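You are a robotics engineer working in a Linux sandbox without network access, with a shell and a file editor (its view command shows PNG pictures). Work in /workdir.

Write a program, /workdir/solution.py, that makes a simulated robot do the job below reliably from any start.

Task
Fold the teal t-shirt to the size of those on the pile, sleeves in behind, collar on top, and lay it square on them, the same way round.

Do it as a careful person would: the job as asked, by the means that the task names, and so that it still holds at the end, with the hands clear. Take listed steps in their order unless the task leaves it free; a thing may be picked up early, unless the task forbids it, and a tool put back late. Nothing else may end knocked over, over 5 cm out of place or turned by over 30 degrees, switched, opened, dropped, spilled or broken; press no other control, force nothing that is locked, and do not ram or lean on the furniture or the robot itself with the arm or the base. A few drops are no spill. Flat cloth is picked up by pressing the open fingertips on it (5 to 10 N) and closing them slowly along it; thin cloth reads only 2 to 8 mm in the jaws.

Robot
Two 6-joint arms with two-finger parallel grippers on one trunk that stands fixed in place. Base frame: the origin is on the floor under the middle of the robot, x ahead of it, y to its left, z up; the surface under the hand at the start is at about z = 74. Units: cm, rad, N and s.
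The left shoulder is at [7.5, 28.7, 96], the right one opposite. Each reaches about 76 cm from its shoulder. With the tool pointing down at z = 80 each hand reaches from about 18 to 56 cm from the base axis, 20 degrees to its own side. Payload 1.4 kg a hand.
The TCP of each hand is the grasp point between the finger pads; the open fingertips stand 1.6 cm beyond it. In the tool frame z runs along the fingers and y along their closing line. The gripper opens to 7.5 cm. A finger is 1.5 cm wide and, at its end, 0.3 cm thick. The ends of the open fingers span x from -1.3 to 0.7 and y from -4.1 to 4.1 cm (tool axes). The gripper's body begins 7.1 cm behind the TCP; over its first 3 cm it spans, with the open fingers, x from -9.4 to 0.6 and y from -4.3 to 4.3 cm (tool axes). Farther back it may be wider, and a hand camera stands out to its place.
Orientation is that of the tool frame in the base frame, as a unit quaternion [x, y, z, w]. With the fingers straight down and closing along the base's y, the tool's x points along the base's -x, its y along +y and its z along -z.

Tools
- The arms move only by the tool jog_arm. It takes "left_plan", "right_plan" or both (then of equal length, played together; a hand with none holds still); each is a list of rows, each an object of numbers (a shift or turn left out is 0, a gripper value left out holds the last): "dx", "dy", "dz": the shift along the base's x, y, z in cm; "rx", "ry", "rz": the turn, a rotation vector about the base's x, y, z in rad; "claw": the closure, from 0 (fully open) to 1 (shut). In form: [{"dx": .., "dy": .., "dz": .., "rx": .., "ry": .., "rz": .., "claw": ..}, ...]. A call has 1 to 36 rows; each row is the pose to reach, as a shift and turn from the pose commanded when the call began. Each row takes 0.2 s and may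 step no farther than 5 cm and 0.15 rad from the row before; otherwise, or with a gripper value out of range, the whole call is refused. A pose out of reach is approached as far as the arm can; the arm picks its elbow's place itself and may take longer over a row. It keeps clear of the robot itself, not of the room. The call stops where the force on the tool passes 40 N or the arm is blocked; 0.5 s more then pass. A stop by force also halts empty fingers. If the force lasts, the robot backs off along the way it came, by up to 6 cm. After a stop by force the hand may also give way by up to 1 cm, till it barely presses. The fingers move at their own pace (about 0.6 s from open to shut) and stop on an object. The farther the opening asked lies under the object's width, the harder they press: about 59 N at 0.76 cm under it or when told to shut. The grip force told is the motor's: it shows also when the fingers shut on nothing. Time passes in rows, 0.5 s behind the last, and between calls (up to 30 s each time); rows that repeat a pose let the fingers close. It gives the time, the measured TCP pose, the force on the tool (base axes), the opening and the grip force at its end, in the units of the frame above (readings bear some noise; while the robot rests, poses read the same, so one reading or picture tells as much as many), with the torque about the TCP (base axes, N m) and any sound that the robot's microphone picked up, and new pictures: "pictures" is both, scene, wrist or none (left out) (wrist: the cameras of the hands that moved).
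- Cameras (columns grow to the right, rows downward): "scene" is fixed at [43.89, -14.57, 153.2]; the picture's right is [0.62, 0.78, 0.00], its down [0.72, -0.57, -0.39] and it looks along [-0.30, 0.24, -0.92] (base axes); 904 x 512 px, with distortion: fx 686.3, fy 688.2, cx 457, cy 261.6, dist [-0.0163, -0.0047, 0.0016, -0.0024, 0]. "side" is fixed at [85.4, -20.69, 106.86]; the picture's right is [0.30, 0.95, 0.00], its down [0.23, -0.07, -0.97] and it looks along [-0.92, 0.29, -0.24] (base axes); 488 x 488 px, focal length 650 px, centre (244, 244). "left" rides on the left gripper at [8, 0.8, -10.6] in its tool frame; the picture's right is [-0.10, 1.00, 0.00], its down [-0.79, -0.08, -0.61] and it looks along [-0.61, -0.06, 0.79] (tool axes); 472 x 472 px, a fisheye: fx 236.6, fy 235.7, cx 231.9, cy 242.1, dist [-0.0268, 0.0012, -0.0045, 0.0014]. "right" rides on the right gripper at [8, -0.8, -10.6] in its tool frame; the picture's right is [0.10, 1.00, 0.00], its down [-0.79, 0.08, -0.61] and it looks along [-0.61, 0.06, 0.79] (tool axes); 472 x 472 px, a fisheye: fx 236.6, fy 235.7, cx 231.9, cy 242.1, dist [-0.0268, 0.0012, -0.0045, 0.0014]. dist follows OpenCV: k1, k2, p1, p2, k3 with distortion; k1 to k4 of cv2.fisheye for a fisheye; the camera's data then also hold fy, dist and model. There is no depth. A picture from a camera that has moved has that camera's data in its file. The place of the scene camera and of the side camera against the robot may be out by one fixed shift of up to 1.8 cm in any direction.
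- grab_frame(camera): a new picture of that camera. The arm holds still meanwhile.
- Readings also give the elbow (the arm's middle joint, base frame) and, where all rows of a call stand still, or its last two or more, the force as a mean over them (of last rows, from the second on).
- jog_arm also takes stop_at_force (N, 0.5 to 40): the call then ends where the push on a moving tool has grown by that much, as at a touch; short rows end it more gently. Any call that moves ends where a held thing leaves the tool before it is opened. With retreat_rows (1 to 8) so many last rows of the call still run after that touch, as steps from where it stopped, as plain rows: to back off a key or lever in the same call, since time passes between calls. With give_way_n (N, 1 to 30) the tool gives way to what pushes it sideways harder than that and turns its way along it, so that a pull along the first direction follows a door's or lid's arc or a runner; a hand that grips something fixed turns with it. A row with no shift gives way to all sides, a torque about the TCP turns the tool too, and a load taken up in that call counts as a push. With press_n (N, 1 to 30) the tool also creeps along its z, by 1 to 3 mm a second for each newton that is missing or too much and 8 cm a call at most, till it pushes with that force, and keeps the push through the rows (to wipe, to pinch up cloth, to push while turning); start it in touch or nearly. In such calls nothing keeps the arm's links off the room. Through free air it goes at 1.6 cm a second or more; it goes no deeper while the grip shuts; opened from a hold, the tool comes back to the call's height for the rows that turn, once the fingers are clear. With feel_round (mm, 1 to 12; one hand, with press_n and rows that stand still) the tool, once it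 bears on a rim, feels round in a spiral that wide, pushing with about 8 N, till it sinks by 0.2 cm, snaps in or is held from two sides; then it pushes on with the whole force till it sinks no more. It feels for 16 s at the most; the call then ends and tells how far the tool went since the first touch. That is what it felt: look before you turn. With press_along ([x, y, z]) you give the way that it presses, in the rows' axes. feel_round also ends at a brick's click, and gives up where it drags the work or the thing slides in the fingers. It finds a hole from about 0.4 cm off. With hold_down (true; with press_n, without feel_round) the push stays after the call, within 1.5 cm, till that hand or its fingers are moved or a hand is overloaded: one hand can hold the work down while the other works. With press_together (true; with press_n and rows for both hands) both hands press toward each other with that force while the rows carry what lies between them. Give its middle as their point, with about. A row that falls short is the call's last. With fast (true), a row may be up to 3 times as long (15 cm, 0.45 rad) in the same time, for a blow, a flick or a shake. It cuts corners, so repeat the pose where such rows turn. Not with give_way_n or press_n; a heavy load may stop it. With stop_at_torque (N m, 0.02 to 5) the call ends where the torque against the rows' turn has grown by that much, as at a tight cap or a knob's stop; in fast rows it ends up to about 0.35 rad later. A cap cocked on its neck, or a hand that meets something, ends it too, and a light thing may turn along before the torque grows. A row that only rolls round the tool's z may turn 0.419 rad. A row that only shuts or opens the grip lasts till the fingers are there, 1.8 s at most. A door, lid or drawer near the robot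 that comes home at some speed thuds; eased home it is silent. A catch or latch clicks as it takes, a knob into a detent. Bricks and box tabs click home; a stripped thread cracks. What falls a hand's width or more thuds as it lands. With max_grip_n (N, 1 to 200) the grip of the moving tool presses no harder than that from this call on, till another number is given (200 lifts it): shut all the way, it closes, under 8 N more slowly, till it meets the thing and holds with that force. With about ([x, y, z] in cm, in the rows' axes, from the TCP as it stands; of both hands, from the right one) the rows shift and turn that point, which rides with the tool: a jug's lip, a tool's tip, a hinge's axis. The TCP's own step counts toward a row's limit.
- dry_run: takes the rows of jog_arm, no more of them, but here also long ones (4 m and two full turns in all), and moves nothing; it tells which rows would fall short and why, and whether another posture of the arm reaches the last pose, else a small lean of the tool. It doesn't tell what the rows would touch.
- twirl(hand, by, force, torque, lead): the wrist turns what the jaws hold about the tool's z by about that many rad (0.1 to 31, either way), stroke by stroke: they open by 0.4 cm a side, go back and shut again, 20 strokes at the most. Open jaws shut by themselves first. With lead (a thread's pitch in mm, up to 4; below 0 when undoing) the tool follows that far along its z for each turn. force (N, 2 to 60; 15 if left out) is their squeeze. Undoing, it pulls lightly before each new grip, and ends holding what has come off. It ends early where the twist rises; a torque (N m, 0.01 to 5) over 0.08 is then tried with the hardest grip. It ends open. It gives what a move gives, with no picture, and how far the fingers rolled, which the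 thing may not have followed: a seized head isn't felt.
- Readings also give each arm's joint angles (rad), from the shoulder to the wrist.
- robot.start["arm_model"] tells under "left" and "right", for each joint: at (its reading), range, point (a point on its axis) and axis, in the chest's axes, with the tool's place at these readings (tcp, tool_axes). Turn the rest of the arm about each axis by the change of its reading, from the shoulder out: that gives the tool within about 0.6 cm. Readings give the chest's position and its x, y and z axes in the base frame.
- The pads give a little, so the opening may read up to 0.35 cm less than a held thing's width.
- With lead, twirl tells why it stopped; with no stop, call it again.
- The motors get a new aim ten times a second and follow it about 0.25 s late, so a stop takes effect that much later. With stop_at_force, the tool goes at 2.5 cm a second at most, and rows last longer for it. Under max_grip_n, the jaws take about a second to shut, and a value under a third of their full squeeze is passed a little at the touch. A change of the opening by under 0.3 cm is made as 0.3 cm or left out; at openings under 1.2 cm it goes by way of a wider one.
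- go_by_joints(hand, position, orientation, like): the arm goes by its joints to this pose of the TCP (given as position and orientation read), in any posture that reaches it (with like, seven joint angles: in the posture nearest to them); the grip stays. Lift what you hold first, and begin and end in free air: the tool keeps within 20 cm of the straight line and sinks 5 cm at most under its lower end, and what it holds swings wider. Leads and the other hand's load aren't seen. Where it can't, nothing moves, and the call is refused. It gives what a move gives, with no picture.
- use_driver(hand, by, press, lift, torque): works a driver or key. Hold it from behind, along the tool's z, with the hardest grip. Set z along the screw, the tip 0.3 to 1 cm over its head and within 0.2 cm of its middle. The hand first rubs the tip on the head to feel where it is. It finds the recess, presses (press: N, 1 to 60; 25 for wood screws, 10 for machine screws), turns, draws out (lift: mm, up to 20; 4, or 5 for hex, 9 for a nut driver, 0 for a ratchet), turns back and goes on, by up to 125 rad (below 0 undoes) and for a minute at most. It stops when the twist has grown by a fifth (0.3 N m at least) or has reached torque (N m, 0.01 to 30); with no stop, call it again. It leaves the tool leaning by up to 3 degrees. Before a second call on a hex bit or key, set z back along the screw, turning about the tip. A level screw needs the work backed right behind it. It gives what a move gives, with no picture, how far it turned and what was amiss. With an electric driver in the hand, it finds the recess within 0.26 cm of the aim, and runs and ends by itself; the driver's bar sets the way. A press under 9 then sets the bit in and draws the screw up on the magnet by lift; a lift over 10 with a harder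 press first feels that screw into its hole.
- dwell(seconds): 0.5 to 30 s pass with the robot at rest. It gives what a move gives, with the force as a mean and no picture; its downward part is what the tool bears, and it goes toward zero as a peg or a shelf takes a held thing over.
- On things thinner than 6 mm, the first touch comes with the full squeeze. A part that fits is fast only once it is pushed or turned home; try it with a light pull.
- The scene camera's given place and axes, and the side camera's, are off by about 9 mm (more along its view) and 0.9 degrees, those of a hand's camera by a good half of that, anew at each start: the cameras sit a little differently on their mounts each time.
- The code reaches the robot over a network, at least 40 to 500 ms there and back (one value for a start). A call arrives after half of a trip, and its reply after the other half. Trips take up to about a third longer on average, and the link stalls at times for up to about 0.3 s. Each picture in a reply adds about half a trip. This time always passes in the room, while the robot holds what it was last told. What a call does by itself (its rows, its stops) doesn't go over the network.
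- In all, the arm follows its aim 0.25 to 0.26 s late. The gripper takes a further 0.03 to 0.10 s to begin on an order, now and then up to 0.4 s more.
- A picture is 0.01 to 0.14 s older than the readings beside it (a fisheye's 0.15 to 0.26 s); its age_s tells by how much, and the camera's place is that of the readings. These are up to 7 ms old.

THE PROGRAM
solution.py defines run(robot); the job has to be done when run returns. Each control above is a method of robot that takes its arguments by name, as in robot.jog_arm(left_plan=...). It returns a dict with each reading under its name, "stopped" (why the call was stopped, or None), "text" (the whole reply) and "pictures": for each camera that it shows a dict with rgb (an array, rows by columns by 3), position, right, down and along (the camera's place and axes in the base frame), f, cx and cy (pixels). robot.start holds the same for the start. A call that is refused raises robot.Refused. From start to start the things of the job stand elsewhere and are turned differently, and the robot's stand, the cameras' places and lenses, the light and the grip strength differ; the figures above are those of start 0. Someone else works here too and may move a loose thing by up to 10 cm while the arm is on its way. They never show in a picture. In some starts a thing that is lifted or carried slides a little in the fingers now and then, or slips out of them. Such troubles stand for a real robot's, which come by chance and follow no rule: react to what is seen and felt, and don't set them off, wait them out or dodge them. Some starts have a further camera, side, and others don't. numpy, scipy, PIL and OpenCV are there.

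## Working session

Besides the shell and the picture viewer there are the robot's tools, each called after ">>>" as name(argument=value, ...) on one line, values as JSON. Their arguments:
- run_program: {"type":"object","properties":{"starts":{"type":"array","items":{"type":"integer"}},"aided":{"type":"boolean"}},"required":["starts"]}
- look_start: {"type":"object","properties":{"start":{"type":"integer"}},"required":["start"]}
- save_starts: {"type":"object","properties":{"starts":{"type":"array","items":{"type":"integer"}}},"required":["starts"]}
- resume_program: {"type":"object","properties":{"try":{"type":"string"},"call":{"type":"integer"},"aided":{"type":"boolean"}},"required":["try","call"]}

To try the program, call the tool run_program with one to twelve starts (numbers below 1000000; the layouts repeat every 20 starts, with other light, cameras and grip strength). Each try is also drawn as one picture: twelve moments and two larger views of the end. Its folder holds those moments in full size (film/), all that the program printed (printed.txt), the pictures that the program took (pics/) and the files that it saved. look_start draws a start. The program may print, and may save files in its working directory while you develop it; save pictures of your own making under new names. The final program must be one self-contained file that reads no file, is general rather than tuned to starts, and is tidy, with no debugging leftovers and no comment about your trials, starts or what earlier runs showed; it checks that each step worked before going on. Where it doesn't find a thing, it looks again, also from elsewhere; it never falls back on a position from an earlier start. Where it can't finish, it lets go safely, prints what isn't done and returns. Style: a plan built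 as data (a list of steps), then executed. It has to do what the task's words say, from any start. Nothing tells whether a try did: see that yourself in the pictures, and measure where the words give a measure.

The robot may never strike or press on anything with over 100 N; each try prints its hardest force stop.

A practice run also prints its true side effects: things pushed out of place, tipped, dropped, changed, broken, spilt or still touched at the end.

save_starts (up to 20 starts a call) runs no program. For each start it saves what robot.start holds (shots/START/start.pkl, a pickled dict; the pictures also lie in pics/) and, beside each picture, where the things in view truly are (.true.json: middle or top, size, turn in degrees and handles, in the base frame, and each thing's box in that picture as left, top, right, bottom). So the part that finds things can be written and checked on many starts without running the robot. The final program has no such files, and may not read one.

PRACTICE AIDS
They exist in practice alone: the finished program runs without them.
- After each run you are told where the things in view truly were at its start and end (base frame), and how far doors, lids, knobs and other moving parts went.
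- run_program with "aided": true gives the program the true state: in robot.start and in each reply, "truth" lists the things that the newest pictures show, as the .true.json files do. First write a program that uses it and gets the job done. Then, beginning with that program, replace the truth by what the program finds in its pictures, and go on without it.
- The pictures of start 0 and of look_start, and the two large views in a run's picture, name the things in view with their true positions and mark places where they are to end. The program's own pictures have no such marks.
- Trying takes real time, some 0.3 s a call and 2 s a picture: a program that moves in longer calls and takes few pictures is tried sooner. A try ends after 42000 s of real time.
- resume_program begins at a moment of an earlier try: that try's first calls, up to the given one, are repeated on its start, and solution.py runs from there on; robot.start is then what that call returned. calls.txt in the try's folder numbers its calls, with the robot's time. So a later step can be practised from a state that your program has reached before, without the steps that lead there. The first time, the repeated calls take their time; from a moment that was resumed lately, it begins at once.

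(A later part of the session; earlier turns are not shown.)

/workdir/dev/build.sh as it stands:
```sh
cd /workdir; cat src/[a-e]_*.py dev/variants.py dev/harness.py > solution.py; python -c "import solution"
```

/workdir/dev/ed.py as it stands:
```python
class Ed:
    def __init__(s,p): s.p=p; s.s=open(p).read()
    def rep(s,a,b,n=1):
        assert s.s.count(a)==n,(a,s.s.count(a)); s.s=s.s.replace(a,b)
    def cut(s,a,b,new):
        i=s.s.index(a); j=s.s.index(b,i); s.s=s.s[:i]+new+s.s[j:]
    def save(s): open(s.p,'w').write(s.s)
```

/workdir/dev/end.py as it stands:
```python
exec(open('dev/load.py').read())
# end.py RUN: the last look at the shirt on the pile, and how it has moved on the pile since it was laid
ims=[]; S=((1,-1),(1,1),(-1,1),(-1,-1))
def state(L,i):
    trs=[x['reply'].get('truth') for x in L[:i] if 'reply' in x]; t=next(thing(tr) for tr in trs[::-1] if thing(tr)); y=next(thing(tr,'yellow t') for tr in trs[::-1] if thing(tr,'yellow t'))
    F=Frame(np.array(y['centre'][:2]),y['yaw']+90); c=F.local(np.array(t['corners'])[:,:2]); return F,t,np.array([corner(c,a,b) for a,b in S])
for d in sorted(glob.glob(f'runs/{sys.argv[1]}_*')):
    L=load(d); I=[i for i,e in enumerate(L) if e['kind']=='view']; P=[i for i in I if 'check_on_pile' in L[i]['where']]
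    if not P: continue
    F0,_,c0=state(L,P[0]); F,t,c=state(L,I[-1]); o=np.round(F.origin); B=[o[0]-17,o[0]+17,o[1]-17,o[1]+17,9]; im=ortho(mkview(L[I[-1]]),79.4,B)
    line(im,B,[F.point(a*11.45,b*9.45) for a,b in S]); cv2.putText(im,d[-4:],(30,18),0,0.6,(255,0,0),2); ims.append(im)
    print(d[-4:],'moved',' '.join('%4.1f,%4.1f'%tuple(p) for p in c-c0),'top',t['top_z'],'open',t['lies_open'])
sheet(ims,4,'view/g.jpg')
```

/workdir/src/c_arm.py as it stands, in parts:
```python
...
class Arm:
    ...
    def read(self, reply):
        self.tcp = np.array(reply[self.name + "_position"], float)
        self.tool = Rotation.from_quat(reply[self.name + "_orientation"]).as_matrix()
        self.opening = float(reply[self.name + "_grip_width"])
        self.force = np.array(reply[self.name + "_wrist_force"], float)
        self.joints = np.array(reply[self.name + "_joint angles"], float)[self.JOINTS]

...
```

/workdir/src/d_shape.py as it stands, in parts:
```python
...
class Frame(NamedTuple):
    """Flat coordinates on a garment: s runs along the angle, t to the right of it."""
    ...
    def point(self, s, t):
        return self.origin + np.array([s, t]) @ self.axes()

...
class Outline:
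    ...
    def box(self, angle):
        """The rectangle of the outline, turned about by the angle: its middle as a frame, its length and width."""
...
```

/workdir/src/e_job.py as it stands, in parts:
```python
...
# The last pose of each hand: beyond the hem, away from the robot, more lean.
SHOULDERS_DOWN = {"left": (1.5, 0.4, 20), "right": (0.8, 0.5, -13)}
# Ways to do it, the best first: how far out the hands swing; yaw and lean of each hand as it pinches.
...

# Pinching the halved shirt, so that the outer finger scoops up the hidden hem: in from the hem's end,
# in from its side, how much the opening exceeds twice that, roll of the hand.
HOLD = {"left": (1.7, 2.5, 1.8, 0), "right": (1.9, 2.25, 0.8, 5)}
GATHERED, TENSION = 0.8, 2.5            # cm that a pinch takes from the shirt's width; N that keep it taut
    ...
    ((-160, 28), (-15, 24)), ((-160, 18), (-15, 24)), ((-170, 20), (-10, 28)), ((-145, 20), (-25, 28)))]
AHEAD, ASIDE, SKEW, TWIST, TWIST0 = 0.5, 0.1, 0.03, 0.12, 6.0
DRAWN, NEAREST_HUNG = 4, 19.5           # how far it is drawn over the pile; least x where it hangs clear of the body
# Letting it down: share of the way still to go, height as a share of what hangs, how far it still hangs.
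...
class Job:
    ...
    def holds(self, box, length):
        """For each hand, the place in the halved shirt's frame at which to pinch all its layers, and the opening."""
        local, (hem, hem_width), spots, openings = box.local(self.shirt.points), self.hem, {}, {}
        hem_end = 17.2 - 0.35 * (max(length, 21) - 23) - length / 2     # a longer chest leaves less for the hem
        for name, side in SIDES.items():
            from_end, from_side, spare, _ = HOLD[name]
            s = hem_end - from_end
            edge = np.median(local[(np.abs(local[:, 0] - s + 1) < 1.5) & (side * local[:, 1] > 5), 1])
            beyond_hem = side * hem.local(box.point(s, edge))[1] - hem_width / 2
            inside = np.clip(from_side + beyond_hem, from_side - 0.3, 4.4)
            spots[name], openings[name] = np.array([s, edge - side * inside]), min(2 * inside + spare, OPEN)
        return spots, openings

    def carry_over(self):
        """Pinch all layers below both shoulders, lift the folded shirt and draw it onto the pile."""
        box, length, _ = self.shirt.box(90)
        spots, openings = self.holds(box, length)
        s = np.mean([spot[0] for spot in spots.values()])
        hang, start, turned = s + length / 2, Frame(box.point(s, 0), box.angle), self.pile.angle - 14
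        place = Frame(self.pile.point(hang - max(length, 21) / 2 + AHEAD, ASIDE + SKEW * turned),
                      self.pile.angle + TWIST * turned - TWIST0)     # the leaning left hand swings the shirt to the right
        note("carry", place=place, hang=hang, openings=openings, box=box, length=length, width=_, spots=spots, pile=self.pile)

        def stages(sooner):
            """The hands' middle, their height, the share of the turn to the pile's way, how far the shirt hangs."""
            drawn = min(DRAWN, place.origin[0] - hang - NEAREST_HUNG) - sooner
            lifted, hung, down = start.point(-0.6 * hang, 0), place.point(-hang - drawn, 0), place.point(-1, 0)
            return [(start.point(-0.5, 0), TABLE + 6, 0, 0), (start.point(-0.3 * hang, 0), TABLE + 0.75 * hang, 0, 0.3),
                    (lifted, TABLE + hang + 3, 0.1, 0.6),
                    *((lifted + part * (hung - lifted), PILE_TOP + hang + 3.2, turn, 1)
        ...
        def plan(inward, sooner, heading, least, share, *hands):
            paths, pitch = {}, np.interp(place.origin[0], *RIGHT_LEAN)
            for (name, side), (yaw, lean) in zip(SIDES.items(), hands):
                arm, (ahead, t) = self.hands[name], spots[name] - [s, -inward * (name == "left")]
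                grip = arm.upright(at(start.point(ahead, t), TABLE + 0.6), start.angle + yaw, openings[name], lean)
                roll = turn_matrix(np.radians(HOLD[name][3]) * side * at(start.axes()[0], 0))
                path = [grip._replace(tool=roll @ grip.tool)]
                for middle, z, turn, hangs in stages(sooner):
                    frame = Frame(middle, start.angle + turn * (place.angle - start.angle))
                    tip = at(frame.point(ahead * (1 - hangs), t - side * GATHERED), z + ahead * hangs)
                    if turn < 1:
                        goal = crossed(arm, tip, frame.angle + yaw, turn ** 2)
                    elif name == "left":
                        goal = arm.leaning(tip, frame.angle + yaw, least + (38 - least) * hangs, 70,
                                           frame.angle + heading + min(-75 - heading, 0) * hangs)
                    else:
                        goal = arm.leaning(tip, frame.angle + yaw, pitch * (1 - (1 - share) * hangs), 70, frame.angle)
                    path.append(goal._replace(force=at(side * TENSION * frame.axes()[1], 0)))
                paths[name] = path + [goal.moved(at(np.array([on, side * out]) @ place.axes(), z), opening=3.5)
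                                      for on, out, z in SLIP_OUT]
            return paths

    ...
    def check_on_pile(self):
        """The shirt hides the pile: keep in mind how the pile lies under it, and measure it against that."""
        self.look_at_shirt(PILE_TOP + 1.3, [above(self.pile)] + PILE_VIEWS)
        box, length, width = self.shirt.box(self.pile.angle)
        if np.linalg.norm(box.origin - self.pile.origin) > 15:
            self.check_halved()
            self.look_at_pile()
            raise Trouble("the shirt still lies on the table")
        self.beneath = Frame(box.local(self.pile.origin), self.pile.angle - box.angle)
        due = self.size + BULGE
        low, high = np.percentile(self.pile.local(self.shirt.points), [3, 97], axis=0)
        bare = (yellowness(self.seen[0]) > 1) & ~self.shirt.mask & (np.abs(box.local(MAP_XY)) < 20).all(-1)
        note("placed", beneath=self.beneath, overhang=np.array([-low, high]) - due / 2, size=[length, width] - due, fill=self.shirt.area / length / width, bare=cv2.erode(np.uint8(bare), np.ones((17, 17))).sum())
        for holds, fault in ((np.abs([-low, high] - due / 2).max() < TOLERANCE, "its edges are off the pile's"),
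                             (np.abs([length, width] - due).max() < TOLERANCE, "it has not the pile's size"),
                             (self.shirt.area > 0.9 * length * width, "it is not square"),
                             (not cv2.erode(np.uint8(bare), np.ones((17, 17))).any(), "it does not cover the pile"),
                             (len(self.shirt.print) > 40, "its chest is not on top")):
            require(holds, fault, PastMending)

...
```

```bash
cd /workdir; mkdir -p old/src038; cp src/* old/src038/; cat > /tmp/e.py <<'EOF'
exec(open('dev/ed.py').read()); e=Ed('src/e_job.py')
e.rep('SHOULDERS_DOWN = {"left": (1.5, 0.4, 20), "right": (0.8, 0.5, -13)}','SHOULDERS_DOWN = {"left": (1.5, 0.7, 20), "right": (0.8, 0.7, -13)}')
e.rep('''in from the hem's end,
# in from its side, how much the opening exceeds twice that, roll of the hand.
HOLD = {"left": (1.7, 2.5, 1.8, 0), "right": (1.9, 2.25, 0.8, 5)}''','''in from the hem's end, in from
# its side, at most in from the chest's side, how much the opening exceeds twice that, roll of the hand.
HOLD = {"left": (1.7, 2.5, 3.3, 1.8, 0), "right": (1.9, 2.25, 4.4, 0.8, 5)}''')
e.rep('from_end, from_side, spare, _ = HOLD[name]','from_end, from_side, most, spare, _ = HOLD[name]')
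e.rep('from_side - 0.3, 4.4)','from_side - 0.3, most)')
e.rep('np.radians(HOLD[name][3])','np.radians(HOLD[name][-1])')
e.rep('''AHEAD, ASIDE, SKEW, TWIST, TWIST0 = 0.5, 0.1, 0.03, 0.12, 6.0
''','''# The hanging shirt swings as it lands. To make up for that, the hands aim off its place: ahead, to the right
# and turned to the left; each by a fixed part, and a part for every degree that the pile points to the left.
AIM_OFF = np.array([(0.35, 0), (0, 0.03), (-7.7, 0.12)])
''')
e.rep('''        hang, start, turned = s + length / 2, Frame(box.point(s, 0), box.angle), self.pile.angle - 14
        place = Frame(self.pile.point(hang - max(length, 21) / 2 + AHEAD, ASIDE + SKEW * turned),
                      self.pile.angle + TWIST * turned - TWIST0)     # the leaning left hand swings the shirt to the right
''','''        hang, start = s + length / 2, Frame(box.point(s, 0), box.angle)
        onward, aside, twist = AIM_OFF @ [1, self.pile.angle]
        place = Frame(self.pile.point(hang - max(length, 21) / 2 + onward, aside), self.pile.angle + twist)
''')
e.rep('(not cv2.erode(np.uint8(bare), np.ones((17, 17))).any(),','(not cv2.erode(np.uint8(bare), np.ones((21, 21))).any(),')
e.save()
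EOF
python /tmp/e.py; sh dev/build.sh; python dev/fake.py 4 600; grep -h "# placed" runs/038*/log.txt | cut -c1-220
```

```text
Not done: lay the shirt square on the pile (it has not the pile's size).
ll last):\n  File "/workdir/solution.py", line 1195, in fault_in\n    action(job)\n    ~~~~~~^^^^^\n  File "/workdir/solution.py", line 1155, in check_on_pile\n    require(holds, fault, PastMending)\n    ~~~~~~~^^^^^^^^^^^^^^^^^^^^^^^^^^^\n  File "/workdir/solution.py", line 696, in require\n    raise kind(fault)\nsolution.PastMending: it has not the pile\'s size\n'}
57 jog_arm clear_hands/move/jog t=108.1 real=7 stop=None | l n=3 p=[33.0, 36.11, 94.6] F=[0, 0, 9] w=7.5 g=0 | r n=3 p=[32.8, -30.05, 101.58] F=[0, 0, 9] w=7.5 g=0
  # miss {'left': [0.04, 0.01, -0.0], 'right': [0.22, -0.0, 0.0]}

  # placed {'beneath': [[0.8, 1.39], -4.0], 'overhang': [[0.5, 1.54], [-0.97, -0.57]], 'size': [-0.73, 0.82], 'fill': 0.93, 'bare': np.uint64(0)}
  # placed {'beneath': [[0.46, 0.34], -2.0], 'overhang': [[0.32, 0.51], [-0.52, 0.08]], 'size': [-0.36, 0.3], 'fill': 0.94, 'bare': np.uint64(0)}
  # placed {'beneath': [[0.39, -0.76], -5.0], 'overhang': [[0.39, 0.29], [-0.57, 1.72]], 'size': [0.04, 0.84], 'fill': 0.93, 'bare': np.uint64(0)}
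  # placed {'beneath': [[0.8, 0.26], -2.0], 'overhang': [[0.42, 0.2], [-1.12, -0.09]], 'size': [-0.83, -0.09], 'fill': 0.95, 'bare': np.uint64(0)}
  # placed {'beneath': [[0.4, 0.78], -3.0], 'overhang': [[-0.03, 0.76], [-0.78, -0.71]], 'size': [-0.66, -0.55], 'fill': 0.94, 'bare': np.uint64(0)}
  # placed {'beneath': [[0.34, 0.11], -1.0], 'overhang': [[-0.21, 0.58], [-0.9, 0.45]], 'size': [-1.16, 0.9], 'fill': 0.95, 'bare': np.uint64(0)}
  # placed {'beneath': [[0.84, 0.25], -2.0], 'overhang': [[0.87, 0.46], [-0.77, 0.28]], 'size': [0.01, 0.41], 'fill': 0.94, 'bare': np.uint64(0)}
  # placed {'beneath': [[0.49, -0.11], -1.0], 'overhang': [[-0.04, -0.34], [-0.96, -0.39]], 'size': [-1.07, -1.01], 'fill': 0.89, 'bare': np.uint64(0)}
  # placed {'beneath': [[0.58, 0.84], -1.0], 'overhang': [[0.12, 0.72], [-0.96, -1.06]], 'size': [-0.84, -0.71], 'fill': 0.91, 'bare': np.uint64(0)}
  # placed {'beneath': [[0.37, -0.48], -3.0], 'overhang': [[-0.01, 0.16], [-0.71, 1.34]], 'size': [-0.62, 1.07], 'fill': 0.9, 'bare': np.uint64(0)}
  # placed {'beneath': [[0.58, -0.55], -4.0], 'overhang': [[0.79, 0.43], [-0.38, 1.26]], 'size': [0.49, 0.89], 'fill': 0.95, 'bare': np.uint64(23)}
  # placed {'beneath': [[0.43, 0.09], 0.0], 'overhang': [[0.2, 0.38], [-0.63, 0.21]], 'size': [-0.51, 0.55], 'fill': 0.97, 'bare': np.uint64(0)}
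```

```bash
cd /workdir; sed -i 's/AIM_OFF = np.array(\[(0.35, 0)/AIM_OFF = np.array([(0.5, 0)/' src/e_job.py; sh dev/build.sh; python -c "
print([6960+20*k+l for k,l in enumerate([0,4,5,6,9,10,15,17,16,18,19,7])])"
```

```text
[6960, 6984, 7005, 7026, 7049, 7070, 7095, 7117, 7136, 7158, 7179, 7187]
```

>>> run_program(starts=[6960,6984,7005,7026,7049,7070,7095,7117,7136,7158,7179,7187], aided=true)

```text
start 6960: the program ran to its end; ended at 153 s after 73 calls; force stops 0; side effects: none; picture: runs/039_start6960/film.png
truly, at the start (base frame, cm): teal t-shirt middle [39.4, 2.7, 75.2], its own corners (two of the hem, then the upper outer ends) [[42.2, 21.0, 75.1], [38.6, 17.2, 74.2], [52.2, 10.7, 74.9], [43.3, -6.2, 74.6]], the middle of its top edge [45.2, -14.0, 74.2], 47% lying open; folded yellow t-shirt middle [45.3, -38.8, 77.1], turned -102.0 degrees; folded white t-shirt middle [45.1, -38.8, 75.0], turned -104.0 degrees
truly, at the end (base frame, cm): teal t-shirt middle [44.4, -35.6, 79.7], its own corners (two of the hem, then the upper outer ends) [[51.2, -31.7, 79.4], [47.3, -39.3, 79.6], [47.7, -34.3, 78.6], [45.9, -36.0, 79.7]], the middle of its top edge [56.4, -38.2, 78.3], 30% lying open; folded yellow t-shirt middle [45.1, -36.2, 77.1], turned -103.0 degrees; folded white t-shirt middle [44.7, -36.6, 75.0], turned -105.0 degrees; wooden cruet stand middle [73.6, -34.0, 75.3], turned 90.0 degrees
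The shirt lies folded on the pile.

start 6984: the program ran to its end; ended at 136 s after 70 calls; force stops 0; side effects: none; picture: runs/039_start6984/film.png
truly, at the start (base frame, cm): teal t-shirt middle [39.6, -1.8, 75.2], its own corners (two of the hem, then the upper outer ends) [[47.1, 15.1, 75.1], [42.6, 12.4, 74.2], [54.1, 2.6, 74.8], [41.0, -11.5, 74.6]], the middle of its top edge [40.8, -19.5, 74.2], 47% lying open; folded yellow t-shirt middle [38.6, -40.8, 77.1], turned -78.0 degrees; folded white t-shirt middle [38.5, -39.9, 75.0], turned -80.0 degrees
truly, at the end (base frame, cm): teal t-shirt middle [38.0, -39.3, 79.5], its own corners (two of the hem, then the upper outer ends) [[43.3, -33.4, 79.5], [43.0, -42.5, 79.0], [42.4, -35.4, 78.8], [39.5, -39.2, 79.7]], the middle of its top edge [50.3, -38.7, 78.4], 31% lying open; folded yellow t-shirt middle [39.0, -39.8, 77.1], turned -83.0 degrees; folded white t-shirt middle [39.0, -39.2, 75.0], turned -85.0 degrees
The shirt lies folded on the pile.

start 7005: the program ran to its end; ended at 112 s after 58 calls; force stops 0; side effects: none; picture: runs/039_start7005/film.png
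truly, at the start (base frame, cm): teal t-shirt middle [36.2, 10.5, 75.2], its own corners (two of the hem, then the upper outer ends) [[44.6, 27.1, 75.1], [39.9, 24.5, 74.2], [50.9, 14.2, 74.8], [37.2, 0.8, 74.6]], the middle of its top edge [36.6, -7.2, 74.2], 47% lying open; folded yellow t-shirt middle [36.0, -27.9, 77.1], turned -92.0 degrees; folded white t-shirt middle [35.9, -27.8, 75.0], turned -95.0 degrees
truly, at the end (base frame, cm): teal t-shirt middle [35.0, -27.7, 79.6], its own corners (two of the hem, then the upper outer ends) [[40.7, -23.9, 79.0], [40.9, -32.3, 79.1], [38.2, -24.8, 79.5], [36.7, -27.5, 79.7]], the middle of its top edge [47.0, -28.9, 78.3], 29% lying open; folded yellow t-shirt middle [36.0, -27.9, 77.1], turned -92.0 degrees; folded white t-shirt middle [35.9, -27.8, 75.0], turned -95.0 degrees
The shirt lies folded on the pile.

start 7026: the program ran to its end; ended at 153 s after 77 calls; force stops 0; side effects: none; picture: runs/039_start7026/film.png
truly, at the start (base frame, cm): teal t-shirt middle [33.9, -9.5, 75.2], its own corners (two of the hem, then the upper outer ends) [[41.1, 7.6, 75.1], [36.7, 4.7, 74.2], [48.3, -4.8, 74.8], [35.5, -19.1, 74.6]], the middle of its top edge [35.5, -27.2, 74.2], 47% lying open; folded yellow t-shirt middle [44.9, -46.7, 77.1], turned -95.0 degrees; folded white t-shirt middle [44.7, -46.8, 75.0], turned -98.0 degrees
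truly, at the end (base frame, cm): teal t-shirt middle [44.3, -44.4, 79.7], its own corners (two of the hem, then the upper outer ends) [[51.1, -41.1, 79.1], [49.6, -49.6, 78.9], [48.4, -42.5, 79.9], [45.7, -45.3, 80.1]], the middle of its top edge [56.4, -45.9, 78.4], 29% lying open; folded yellow t-shirt middle [45.1, -45.1, 77.1], turned -98.0 degrees; folded white t-shirt middle [44.8, -45.6, 75.0], turned -98.0 degrees; wooden cruet stand middle [73.6, -44.0, 75.3], turned 90.0 degrees
The shirt lies folded on the pile.

start 7049: the program ran to its end; ended at 152 s after 68 calls; force stops 0; side effects: none; picture: runs/039_start7049/film.png
truly, at the start (base frame, cm): teal t-shirt middle [42.6, 7.1, 75.2], its own corners (two of the hem, then the upper outer ends) [[46.1, 25.3, 75.1], [42.3, 21.6, 74.2], [55.7, 14.7, 74.8], [46.2, -2.0, 74.6]], the middle of its top edge [47.8, -9.9, 74.2], 47% lying open; folded yellow t-shirt middle [47.8, -35.4, 77.1], turned -77.0 degrees; folded white t-shirt middle [47.7, -34.5, 75.0], turned -79.0 degrees
truly, at the end (base frame, cm): teal t-shirt middle [46.3, -33.8, 79.6], its own corners (two of the hem, then the upper outer ends) [[51.2, -28.1, 79.2], [53.9, -37.2, 79.0], [49.1, -28.9, 80.2], [47.6, -34.5, 79.1]], the middle of its top edge [57.0, -29.3, 78.3], 29% lying open; folded yellow t-shirt middle [47.5, -33.5, 77.1], turned -77.0 degrees; folded white t-shirt middle [47.3, -33.1, 75.0], turned -78.0 degrees; wooden cruet stand middle [73.6, -29.0, 75.3], turned 90.0 degrees
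The shirt lies folded on the pile.

start 7070: the program ran to its end; ended at 152 s after 72 calls; force stops 0; side effects: none; picture: runs/039_start7070/film.png
truly, at the start (base frame, cm): teal t-shirt middle [33.3, 0.1, 75.2], its own corners (two of the hem, then the upper outer ends) [[39.2, 17.7, 75.1], [34.9, 14.5, 74.2], [47.3, 5.9, 74.8], [35.7, -9.4, 74.6]], the middle of its top edge [36.2, -17.4, 74.2], 48% lying open; folded yellow t-shirt middle [45.3, -40.6, 77.1], turned -74.0 degrees; folded white t-shirt middle [45.2, -39.9, 75.0], turned -76.0 degrees
truly, at the end (base frame, cm): teal t-shirt middle [44.0, -39.1, 79.6], its own corners (two of the hem, then the upper outer ends) [[48.1, -31.6, 79.8], [50.3, -41.7, 79.0], [47.3, -36.2, 78.7], [46.3, -39.4, 79.3]], the middle of its top edge [55.6, -36.0, 78.3], 30% lying open; folded yellow t-shirt middle [44.9, -39.1, 77.1], turned -75.0 degrees; folded white t-shirt middle [44.8, -38.7, 75.0], turned -77.0 degrees; wooden cruet stand middle [73.6, -39.0, 75.3], turned 90.0 degrees
The shirt lies folded on the pile.

start 7095: the program ran to its end; ended at 143 s after 68 calls; force stops 0; side effects: none; picture: runs/039_start7095/film.png
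truly, at the start (base frame, cm): teal t-shirt middle [37.8, 2.6, 75.2], its own corners (two of the hem, then the upper outer ends) [[47.2, 18.6, 75.1], [42.4, 16.4, 74.2], [52.7, 5.3, 74.9], [38.1, -7.2, 74.6]], the middle of its top edge [37.0, -15.1, 74.2], 47% lying open; folded yellow t-shirt middle [40.2, -36.1, 77.1], turned -91.0 degrees; folded white t-shirt middle [40.0, -36.0, 75.0], turned -94.0 degrees
truly, at the end (base frame, cm): teal t-shirt middle [39.0, -34.7, 79.6], its own corners (two of the hem, then the upper outer ends) [[45.3, -29.4, 79.0], [44.5, -38.2, 79.0], [41.3, -32.4, 78.6], [41.1, -35.5, 80.3]], the middle of its top edge [50.7, -35.8, 78.3], 30% lying open; folded yellow t-shirt middle [39.9, -34.9, 77.1], turned -91.0 degrees; folded white t-shirt middle [39.8, -35.0, 75.0], turned -92.0 degrees
The shirt lies folded on the pile.

start 7117: the program ran to its end; ended at 149 s after 79 calls; force stops 0; side effects: none; picture: runs/039_start7117/film.png
truly, at the start (base frame, cm): teal t-shirt middle [37.2, -8.7, 75.2], its own corners (two of the hem, then the upper outer ends) [[39.5, 9.7, 75.1], [36.0, 5.8, 74.2], [49.8, -0.3, 74.9], [41.4, -17.5, 74.6]], the middle of its top edge [43.5, -25.3, 74.2], 47% lying open; folded yellow t-shirt middle [40.4, -47.6, 77.1], turned -74.0 degrees; folded white t-shirt middle [40.2, -46.8, 75.0], turned -76.0 degrees
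truly, at the end (base frame, cm): teal t-shirt middle [40.9, -46.6, 79.6], its own corners (two of the hem, then the upper outer ends) [[45.5, -42.3, 78.9], [46.2, -49.6, 79.0], [44.9, -46.5, 79.0], [41.9, -45.8, 79.2]], the middle of its top edge [52.3, -43.7, 78.3], 30% lying open; folded yellow t-shirt middle [41.1, -46.0, 77.1], turned -76.0 degrees; folded white t-shirt middle [41.1, -45.6, 75.0], turned -77.0 degrees; wooden cruet stand middle [68.6, -44.0, 75.3], turned 90.0 degrees
The shirt lies folded on the pile.

start 7136: the program ran to its end; ended at 184 s after 73 calls; force stops 0; side effects: none; picture: runs/039_start7136/film.png
truly, at the start (base frame, cm): teal t-shirt middle [31.4, 3.2, 75.2], its own corners (two of the hem, then the upper outer ends) [[38.2, 20.4, 75.1], [33.8, 17.5, 74.2], [45.7, 8.2, 74.8], [33.2, -6.4, 74.6]], the middle of its top edge [33.4, -14.4, 74.2], 47% lying open; folded yellow t-shirt middle [38.2, -41.2, 77.1], turned -76.0 degrees; folded white t-shirt middle [38.0, -40.3, 75.0], turned -78.0 degrees; checked napkin middle [68.9, -0.5, 75.3], its own corners [[83.1, 14.2, 74.0], [57.3, 17.0, 74.0], [58.0, -17.0, 74.0], [74.2, -18.6, 74.0]], 65% lying open; wooden cruet stand middle [63.6, -34.0, 75.3], turned 90.0 degrees
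truly, at the end (base frame, cm): teal t-shirt middle [37.0, -39.8, 79.5], its own corners (two of the hem, then the upper outer ends) [[42.3, -33.3, 79.0], [42.2, -44.5, 79.0], [41.4, -46.6, 80.7], [37.7, -37.7, 79.5]], the middle of its top edge [49.4, -37.3, 78.3], 32% lying open; folded yellow t-shirt middle [37.8, -39.7, 77.1], turned -78.0 degrees; folded white t-shirt middle [37.7, -39.2, 75.0], turned -79.0 degrees; bread basket middle [69.0, 34.0, 76.0], turned 90.0 degrees; wooden cruet stand middle [63.6, -34.0, 75.3], turned 90.0 degrees
The shirt lies folded on the pile.

start 7158: the program ran to its end; ended at 135 s after 70 calls; force stops 0; side effects: none; picture: runs/039_start7158/film.png
truly, at the start (base frame, cm): teal t-shirt middle [46.9, 3.5, 75.2], its own corners (two of the hem, then the upper outer ends) [[50.9, 21.6, 75.1], [47.0, 18.0, 74.2], [60.2, 10.7, 74.8], [50.2, -5.7, 74.6]], the middle of its top edge [51.6, -13.6, 74.2], 47% lying open; folded yellow t-shirt middle [41.9, -34.5, 77.1], turned -84.0 degrees; folded white t-shirt middle [41.9, -33.8, 75.0], turned -86.0 degrees
truly, at the end (base frame, cm): teal t-shirt middle [40.5, -33.4, 79.6], its own corners (two of the hem, then the upper outer ends) [[47.6, -29.5, 79.3], [46.2, -39.2, 78.8], [43.2, -32.1, 79.8], [42.4, -34.7, 80.3]], the middle of its top edge [52.2, -32.4, 78.3], 29% lying open; folded yellow t-shirt middle [41.9, -33.0, 77.1], turned -85.0 degrees; folded white t-shirt middle [41.9, -32.4, 75.0], turned -84.0 degrees
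The shirt lies folded on the pile.

start 7179: the program ran to its end; ended at 164 s after 80 calls; force stops 0; side effects: none; picture: runs/039_start7179/film.png
truly, at the start (base frame, cm): teal t-shirt middle [36.5, 5.4, 75.2], its own corners (two of the hem, then the upper outer ends) [[45.9, 21.4, 75.1], [41.1, 19.2, 74.2], [51.4, 8.2, 74.8], [36.9, -4.4, 74.6]], the middle of its top edge [35.7, -12.3, 74.2], 47% lying open; folded yellow t-shirt middle [40.2, -39.7, 77.1], turned -112.0 degrees; folded white t-shirt middle [40.0, -38.9, 75.0], turned -114.0 degrees
truly, at the end (base frame, cm): teal t-shirt middle [40.6, -38.5, 79.6], its own corners (two of the hem, then the upper outer ends) [[48.1, -35.8, 79.2], [45.3, -42.7, 79.1], [43.9, -38.5, 78.7], [42.4, -38.4, 79.4]], the middle of its top edge [51.5, -42.7, 78.3], 31% lying open; folded yellow t-shirt middle [41.0, -38.4, 77.1], turned -110.0 degrees; folded white t-shirt middle [40.7, -38.0, 75.0], turned -113.0 degrees; wooden cruet stand middle [68.6, -34.0, 75.3], turned 90.0 degrees
The shirt lies folded on the pile.

start 7187: the program ran to its end; ended at 159 s after 75 calls; force stops 0; side effects: none; picture: runs/039_start7187/film.png
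truly, at the start (base frame, cm): teal t-shirt middle [30.7, -2.2, 75.2], its own corners (two of the hem, then the upper outer ends) [[36.2, 15.5, 75.1], [32.0, 12.2, 74.2], [44.5, 3.9, 74.9], [33.3, -11.6, 74.6]], the middle of its top edge [34.0, -19.6, 74.2], 47% lying open; folded yellow t-shirt middle [32.5, -40.8, 77.1], turned -71.0 degrees; folded white t-shirt middle [32.3, -40.3, 75.0], turned -74.0 degrees; wooden cruet stand middle [63.6, -34.0, 75.3], turned 90.0 degrees
truly, at the end (base frame, cm): teal t-shirt middle [31.9, -41.0, 79.6], its own corners (two of the hem, then the upper outer ends) [[36.5, -34.2, 79.0], [37.7, -41.9, 79.5], [35.5, -50.0, 80.0], [32.6, -39.8, 79.6]], the middle of its top edge [41.7, -38.5, 78.3], 30% lying open; folded yellow t-shirt middle [32.7, -39.6, 77.1], turned -75.0 degrees; folded white t-shirt middle [32.6, -39.4, 75.0], turned -75.0 degrees; bread basket middle [69.0, 34.0, 76.0], turned 90.0 degrees
The shirt lies folded on the pile.
```

```bash
cd /workdir; python dev/ql.py 039; python dev/p20.py 039; python dev/end.py 039
```

```text
      rough  fill     l     w waist rough     h worst   nks   nkt    ms    mt shear  turn   len    wf    LR |   ang    px  len0
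6960    6.4  0.93  21.2  19.3   1.8   3.3   4.3   2.8   0.1  -0.7   0.4  -0.7   1.9  -1.5  20.0  20.0  -2.6 |  21.0  45.2  23.2
6984    3.2  0.94  21.1  19.8   1.9   3.6   4.4   2.8  -0.1   0.3   0.5  -0.7  -3.2  -4.1  20.5  19.8  -2.0 |  10.0  37.1  23.0
7005    4.1  0.94  21.3  18.7   2.2   4.4   4.3   2.3  -0.4   0.6   0.3  -0.2  -0.5  -3.4  20.3  19.1  -0.6 |  -2.0  36.0  23.0
7026    4.3  0.94  21.1  18.5   2.4   3.5   4.4   1.9  -0.3  -0.8  -0.0  -0.8   3.3  -0.2  20.7  19.9  -2.9 |  19.0  43.4  23.0
7049    4.4  0.93  20.8  19.1   2.7   3.6   4.7   2.4  -1.3  -1.9  -0.4  -0.4   5.9   2.3  20.7  18.8  -1.9 |  23.0  45.0  23.0
7070    3.1  0.93  21.4  19.8   2.7   3.4   4.7   2.1  -0.3  -0.2   0.0  -0.1   1.4  -2.3  19.9  20.7  -0.6 |  19.0  41.7  23.0
7095    3.0  0.94  20.9  19.8   1.5   3.1   4.4   1.6  -0.7   0.5   0.1  -0.3   1.4  -0.2  20.5  19.3  -0.9 |  12.0  39.8  22.6
7117    3.3  0.94  21.1  19.0   2.7   3.2   4.3   2.2  -0.2   0.5   0.7   0.6   3.2   2.9  20.3  19.1  -1.0 |  12.0  36.9  23.5
7136    3.8  0.95  21.6  19.7   1.3   2.9   4.7   2.0   0.4  -0.2   0.4  -0.2   3.5  -1.7  21.0  20.1  -1.7 |   7.0  36.7  23.8
7158    3.4  0.95  21.2  19.1   1.8   4.0   4.2   2.3  -1.3   0.2  -0.3   0.1  -3.3  -4.6  20.3  18.4  -2.2 |  19.0  41.1  23.0
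7179    2.7  0.93  20.8  19.8   2.1   4.0   4.5   3.1  -0.2   0.3   0.4   0.2   5.8   5.4  19.4  20.7  -0.0 |  21.0  41.4  22.5
7187    4.4  0.92  21.2  20.6   1.3   3.9   4.9   2.1  -2.4   1.3   0.0   1.0   1.6   0.5  19.8  19.1  -0.0 |   4.0  31.3  23.5
mean    3.9   0.9  21.1  19.4   2.0   3.6   4.5   2.3  -0.6   0.0   0.2  -0.1   1.8  -0.6  20.3  19.6  -1.4
sd      1.0   0.0   0.2   0.5   0.5   0.4   0.2   0.4   0.7   0.8   0.3   0.5   2.8   2.9   0.4   0.7   0.9
ang                -0.4         0.4                          -0.7               0.4                    -0.4
px                       -0.5   0.4                          -0.8        -0.6                          -0.6
len0    0.4         0.7              -0.4                                                   0.4            
    n   inL   opL hemIn topIn  down    wL   inR   opR    wR  span hangL hangR boxan   ang rough waist    LR  fill worst  drop
 7095   2.5   6.8   2.4   1.8   2.0   5.4   3.6   7.5   8.6  13.9  14.4  15.2  -2.0  12.0   3.0   1.5  -0.9  94.4   1.6  -0.6
 6960   2.7   7.2   2.6   2.4   1.8   7.8   2.1   5.0   7.0  14.3  14.0  14.6  -2.0  21.0   6.4   1.8  -2.6  93.5   2.8  -0.6
 7070   2.8   7.5   2.5   1.9   2.0   8.5   3.3   7.5   8.5  14.5  14.3  15.1  -2.0  19.0   3.1   2.7  -0.6  92.8   2.1  -1.0
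 7179   3.0   7.5   2.7   2.5   1.9   7.5   3.6   7.5   9.3  13.4  14.6  14.5  -4.0  21.0   2.7   2.1  -0.0  92.9   3.1  -0.5
 6984   3.1   7.5   2.1   2.5   1.6   8.5   2.4   5.5   8.7  13.9  13.5  15.0   5.0  10.0   3.2   1.9  -2.0  94.4   2.8   0.4
 7049   3.3   7.4   2.1   2.6   2.5   8.3   2.0   4.7   6.7  14.5  14.1  14.9  -3.0  23.0   4.4   2.7  -1.9  93.2   2.4  -0.8
 7158   3.3   7.4   1.8   2.1   2.4   9.4   2.0   4.7   5.4  13.9  14.1  15.0   6.0  19.0   3.4   1.8  -2.2  94.6   2.3  -1.6
 7187   3.3   7.5   2.0   2.2   1.9   7.2   2.8   6.5   9.7  14.9  13.7  14.1  -3.0   4.0   4.4   1.3  -0.0  92.1   2.1  -2.7
 7136   3.3   7.5   1.1   2.1   2.4   8.6   3.0   6.7   9.8  14.2  13.7  14.9   0.0   7.0   3.8   1.3  -1.7  95.0   2.0  -0.4
 7117   3.3   7.5   1.5   2.7   2.1   8.1   3.9   7.4  10.9  13.3  14.3  14.4  -2.0  12.0   3.3   2.7  -1.0  94.0   2.2  -0.8
 7005   3.3   7.5   2.0   2.2   1.2  10.2   2.3   5.5   6.5  14.4  14.8  15.1   0.0  -2.0   4.1   2.2  -0.6  94.4   2.3  -0.3
 7026   3.3   7.5   2.2   2.1   3.0   9.0   2.2   5.2   7.1  13.7  13.8  14.8   1.0  19.0   4.3   2.4  -2.9  94.4   1.9  -0.2
rough   0.0  -0.1   0.1   0.1  -0.0   0.1  -0.6  -0.6  -0.4   0.5  -0.3  -0.3  -0.1   0.1
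waist   0.2   0.4   0.2   0.4   0.2   0.4   0.0  -0.0  -0.1  -0.3   0.4   0.1  -0.2   0.4
   LR  -0.1   0.0   0.1  -0.1  -0.5  -0.3   0.7   0.7   0.5   0.1   0.5  -0.2  -0.5  -0.4
 fill   0.1  -0.1  -0.5  -0.1   0.2   0.3  -0.2  -0.2  -0.2  -0.4  -0.1   0.6   0.7  -0.2
worst   0.1   0.4   0.4   0.7  -0.3   0.2  -0.2  -0.2  -0.1  -0.2  -0.0  -0.2   0.1   0.3
6960 moved  1.2, 2.2 -0.1, 0.1 -0.1,-0.1 -0.1,-0.1 top 82.5 open 0.3
6984 moved  0.0,-0.1  0.0,-0.0  0.0,-0.1 -0.2, 0.1 top 82.5 open 0.31
7005 moved  0.0, 0.0  0.0, 0.0  0.0, 0.0  0.0, 0.0 top 82.5 open 0.29
7026 moved  0.1, 0.3  0.1,-0.0 -0.0, 0.1 -0.1, 0.1 top 82.6 open 0.29
7049 moved -0.4, 0.1 -0.1,-0.0 -0.0,-0.1  0.7,-0.6 top 83.0 open 0.29
7070 moved -0.0, 0.0 -0.1,-0.1 -0.1,-0.0 -0.2,-0.0 top 82.9 open 0.3
7095 moved  0.4, 0.3  0.0, 0.1 -0.0,-0.0  0.1,-0.1 top 82.6 open 0.3
7117 moved -0.1,-0.1  0.0, 0.1  0.0, 0.1 -0.0, 0.1 top 82.5 open 0.3
7136 moved  0.3, 0.3 -0.1, 0.3 -0.2,-0.1  0.1,-0.3 top 82.8 open 0.32
7158 moved -0.0, 0.0  0.2,-0.0  0.1, 0.1 -0.1, 0.2 top 82.4 open 0.29
7179 moved -0.0, 0.5  0.1, 0.1  0.0, 0.1 -0.0,-0.1 top 82.6 open 0.31
7187 moved -0.0,-0.0 -0.0, 0.0  0.0,-0.1 -0.0, 0.0 top 83.1 open 0.3
```

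View /workdir/view/g.jpg

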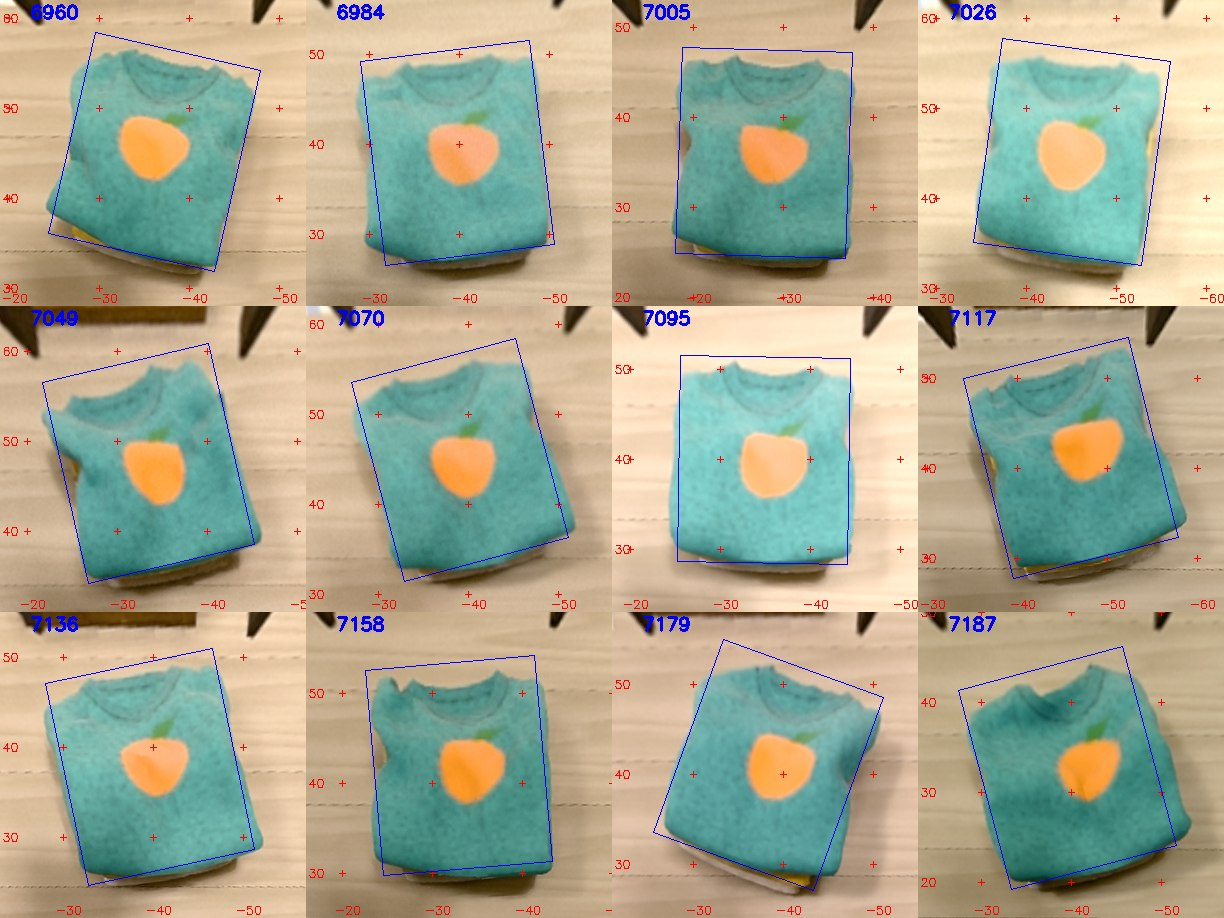

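```bash
cd /workdir; ls dev; ls runs/039_start7187/film runs/039_start7187/pics; grep -v "# miss\|# dry" runs/039_start7187/log.txt | grep "#" | cut -c1-260
```

```text
build.sh
ck.py
cl.py
cm.pkl
cm.py
cm_data.py
cm_fit.pkl
cm_fit.py
collect.py
ct.py
ct2.py
ct3.py
e1.py
e2.py
e3.py
e4.py
e5.py
e6.py
e7.py
e8.py
ed.py
end.py
fake.py
fc.py
final.py
fit1.py
fit2.py
fit3.py
fit4.py
fit5.py
fl.py
geo.py
harness.py
hd.py
hg.py
hm.py
hp.py
kin.py
lg.sh
lib.py
ln.py
load.py
looks.py
manh.py
maps.py
mh.py
mh2.py
mh3.py
mh4.py
mont.py
notes.py
o1.py
o2.py
op.py
ov.py
p1.py
p10.py
p11.py
p12.py
p13.py
p14.py
p15.py
p16.py
p17.py
p18.py
p19.py
p2.py
p20.py
p3.py
p4.py
p5.py
p6.py
p7.py
p8.py
p9.py
pr.py
probe.py
probe2.py
q1.py
q2.py
q3.py
q4.py
q5.py
q6.py
q7.py
q8.py
q9.py
ql.py
r1.py
replan.py
res.py
rp2.py
seq.py
sl.py
spy.py
sq.py
t1.py
t10.py
t2.py
t3.py
t4.py
t5.py
t6.py
t7.py
t8.py
t9.py
tc.py
tile.py
tr.py
tt.py
u1.py
u2.py
u3.py
u4.py
u5.py
u6.py
v1.py
v10.py
v11.py
v12.py
v2.py
v3.py
v4.py
v5.py
v6.py
v7.py
v8.py
v9.py
variants.py
w1.py
w2.py
w3.py
w4.py
w5.py
x1.py
x2.py
x3.py
x4.py
x5.py
x6.py
y1.py
y2.py
y3.py
zp.py
zq.py
zr.py
zs.py
zt.py
zw.py
runs/039_start7187/film:
00_0s.png
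01_11s.png
02_22s.png
03_40s.png
04_52s.png
05_66s.png
06_84s.png
07_97s.png
08_111s.png
09_126s.png
10_142s.png
11_159s.png

runs/039_start7187/pics:
000_left.json
000_left.png
000_right.json
000_right.png
000_scene.json
000_scene.png
000_side.json
000_side.png
002_right.json
002_right.png
004_right.json
004_right.png
007_right.json
007_right.png
010_right.json
010_right.png
011_left.json
011_left.png
014_left.json
014_left.png
015_right.json
015_right.png
026_right.json
026_right.png
028_left.json
028_left.png
029_right.json
029_right.png
039_right.json
039_right.png
042_left.json
042_left.png
044_right.json
044_right.png
051_left.json
051_left.png
057_right.json
057_right.png
060_right.json
060_right.png
067_right.json
067_right.png
071_left.json
071_left.png
073_left.json
073_left.png
074_right.json
074_right.png
087_right.json
087_right.png
090_right.json
090_right.png
097_right.json
097_right.png
  # variant {'film': []}
  # pile {'pile': [[32.47, -40.64], 19.63], 'size': [22.79, 18.86]}
  # place {'near': 26.7, 'shoulder': -14.0, 'room': [17.0, 57.0]}
  # slip {'name': 'left', 'slip': [-0.01, -0.38, 0.63], 'doubt': 0.0, 'goal': [35.47, 12.93, 74.2]}
  # slip {'name': 'right', 'slip': [0.02, 0.18, -0.16], 'doubt': 0.0, 'goal': [25.44, -22.72, 74.2]}
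  # held {'widths': {'left': 0.28, 'right': 0.25}}
  # laid {'length': 44.39, 'width': 26.63, 'sleeve': 34.91, 'area': 1185.12}
  # flat {'frame': [[25.71, -17.23], 91.81], 'hem': [40.67, 25.55], 'cuff': [10.38, 28.14], 'collar': 15.05}
  # slip {'name': 'left', 'slip': [0.0, -0.34, -0.08], 'doubt': 0.0, 'goal': [49.96, 24.23, 74.2]}
  # slip {'name': 'right', 'slip': [-0.32, -0.4, 0.12], 'doubt': 0.0, 'goal': [53.5, -5.96, 74.2]}
  # held {'widths': {'left': 0.24, 'right': 0.21}}
  # strip {'length': 43.6, 'widths': [19.49, 19.23, 19.35, 19.36, 19.3]}
  # half {'width': 19.25, 'frame': [[26.67, -16.87], 91.36], 'spots': {'left': [2.97, 0.93], 'right': [2.27, 18.07]}, 'hem': 42.94, 'drag': 18.27, 'land': 22.05}
  # chosen {'choice': [0, [-70, 20], [72, 24]]}
  # slip {'name': 'left', 'slip': [-0.25, -0.27, 0.09], 'doubt': 0.02, 'goal': [27.54, -13.88, 74.3]}
  # slip {'name': 'right', 'slip': [-0.1, 0.44, 0.35], 'doubt': 0.0, 'goal': [44.69, -14.17, 74.3]}
  # held {'widths': {'left': 0.31, 'right': 0.33}}
  # drift {'drift': -0.19, 'count': 16, 'end': -1.83, 'hem': [[35.52, 8.02], 91.36]}
  # halved {'length': 23.51, 'width': 21.48}
  # collar {'ends': [15.93, 16.03, 16.89, 16.43, 15.78, 15.45, 15.81, 16.91]}
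  # collar {'ends': [15.93, 16.03, 16.89, 16.43, 15.78, 15.45, 15.81, 16.91]}
  # pile {'pile': [[32.2, -40.7], 20.96], 'size': [22.98, 18.95]}
  # handy {'now': [[32.2, -40.7], 20.96], 'bad': 15.01, 'end': [[32.03, -30.7], 0.96], 'then': 3.93}
  # chosen {'choice': [4]}
  # push {'start': [[32.2, -40.7], 20.96], 'end': [[32.03, -30.7], 0.96], 's': -4.86, 'openings': [7.5, 7.5, 7.5, 7.5, 7.5, 7.5, 7.5, 7.5, 7.5, 7.5]}
  # pile {'pile': [[30.86, -31.35], 4.39], 'size': [23.1, 18.98]}
  # handy {'now': [[30.86, -31.35], 4.39], 'bad': 5.17, 'end': [[30.77, -29.35], 0.39], 'then': 4.79}
  # carry {'place': [[34.82, -31.18], -2.78], 'hang': 15.22, 'openings': {'left': 7.5, 'right': 6.45}, 'box': [[35.0, 1.68], 87.0], 'length': 23.51, 'width': 21.48, 'spots': {'left': [3.57, -7.08], 'right': [3.37, 7.81]}, 'pile': [[30.86, -31.35], 4.39]}
  # chosen {'choice': [0, 0, -82, 29, 0.4, [-160, 28], [-15, 24]]}
  # retake {}
  # slip {'name': 'left', 'slip': [0.16, -0.45, 0.08], 'doubt': 0.07, 'goal': [28.12, 5.61, 74.6]}
  # slip {'name': 'right', 'slip': [0.56, 0.8, -0.35], 'doubt': 0.06, 'goal': [42.98, 4.63, 74.6]}
  # held {'widths': {'left': 0.72, 'right': 0.97}}
  # placed {'beneath': [[0.9, -0.55], -3.0], 'overhang': [[0.53, 0.02], [-1.03, 1.53]], 'size': [-0.64, 1.5], 'fill': 0.92, 'bare': np.uint64(0)}
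  # pile {'pile': [[31.17, -31.63], -0.61], 'size': [23.1, 18.98]}
  # handy {'now': [[31.17, -31.63], -0.61], 'bad': 11.28, 'end': [[32.64, -40.51], 19.39], 'then': 0.64}
  # chosen {'choice': [15]}
  # push {'start': [[31.17, -31.63], -0.61], 'end': [[32.64, -40.51], 19.39], 's': -3.49, 'openings': [7.5, 7.5, 7.5, 7.5, 7.5, 7.5, 7.5, 7.5, 7.5]}
  # pile {'pile': [[32.49, -39.89], 9.39], 'size': [23.1, 18.98]}
  # handy {'now': [[32.49, -39.89], 9.39], 'bad': 2.01, 'end': [[32.85, -41.86], 21.39], 'then': 1.37}
  # back {'off': [-0.41, 0.75], 'turn': 11.57}
```

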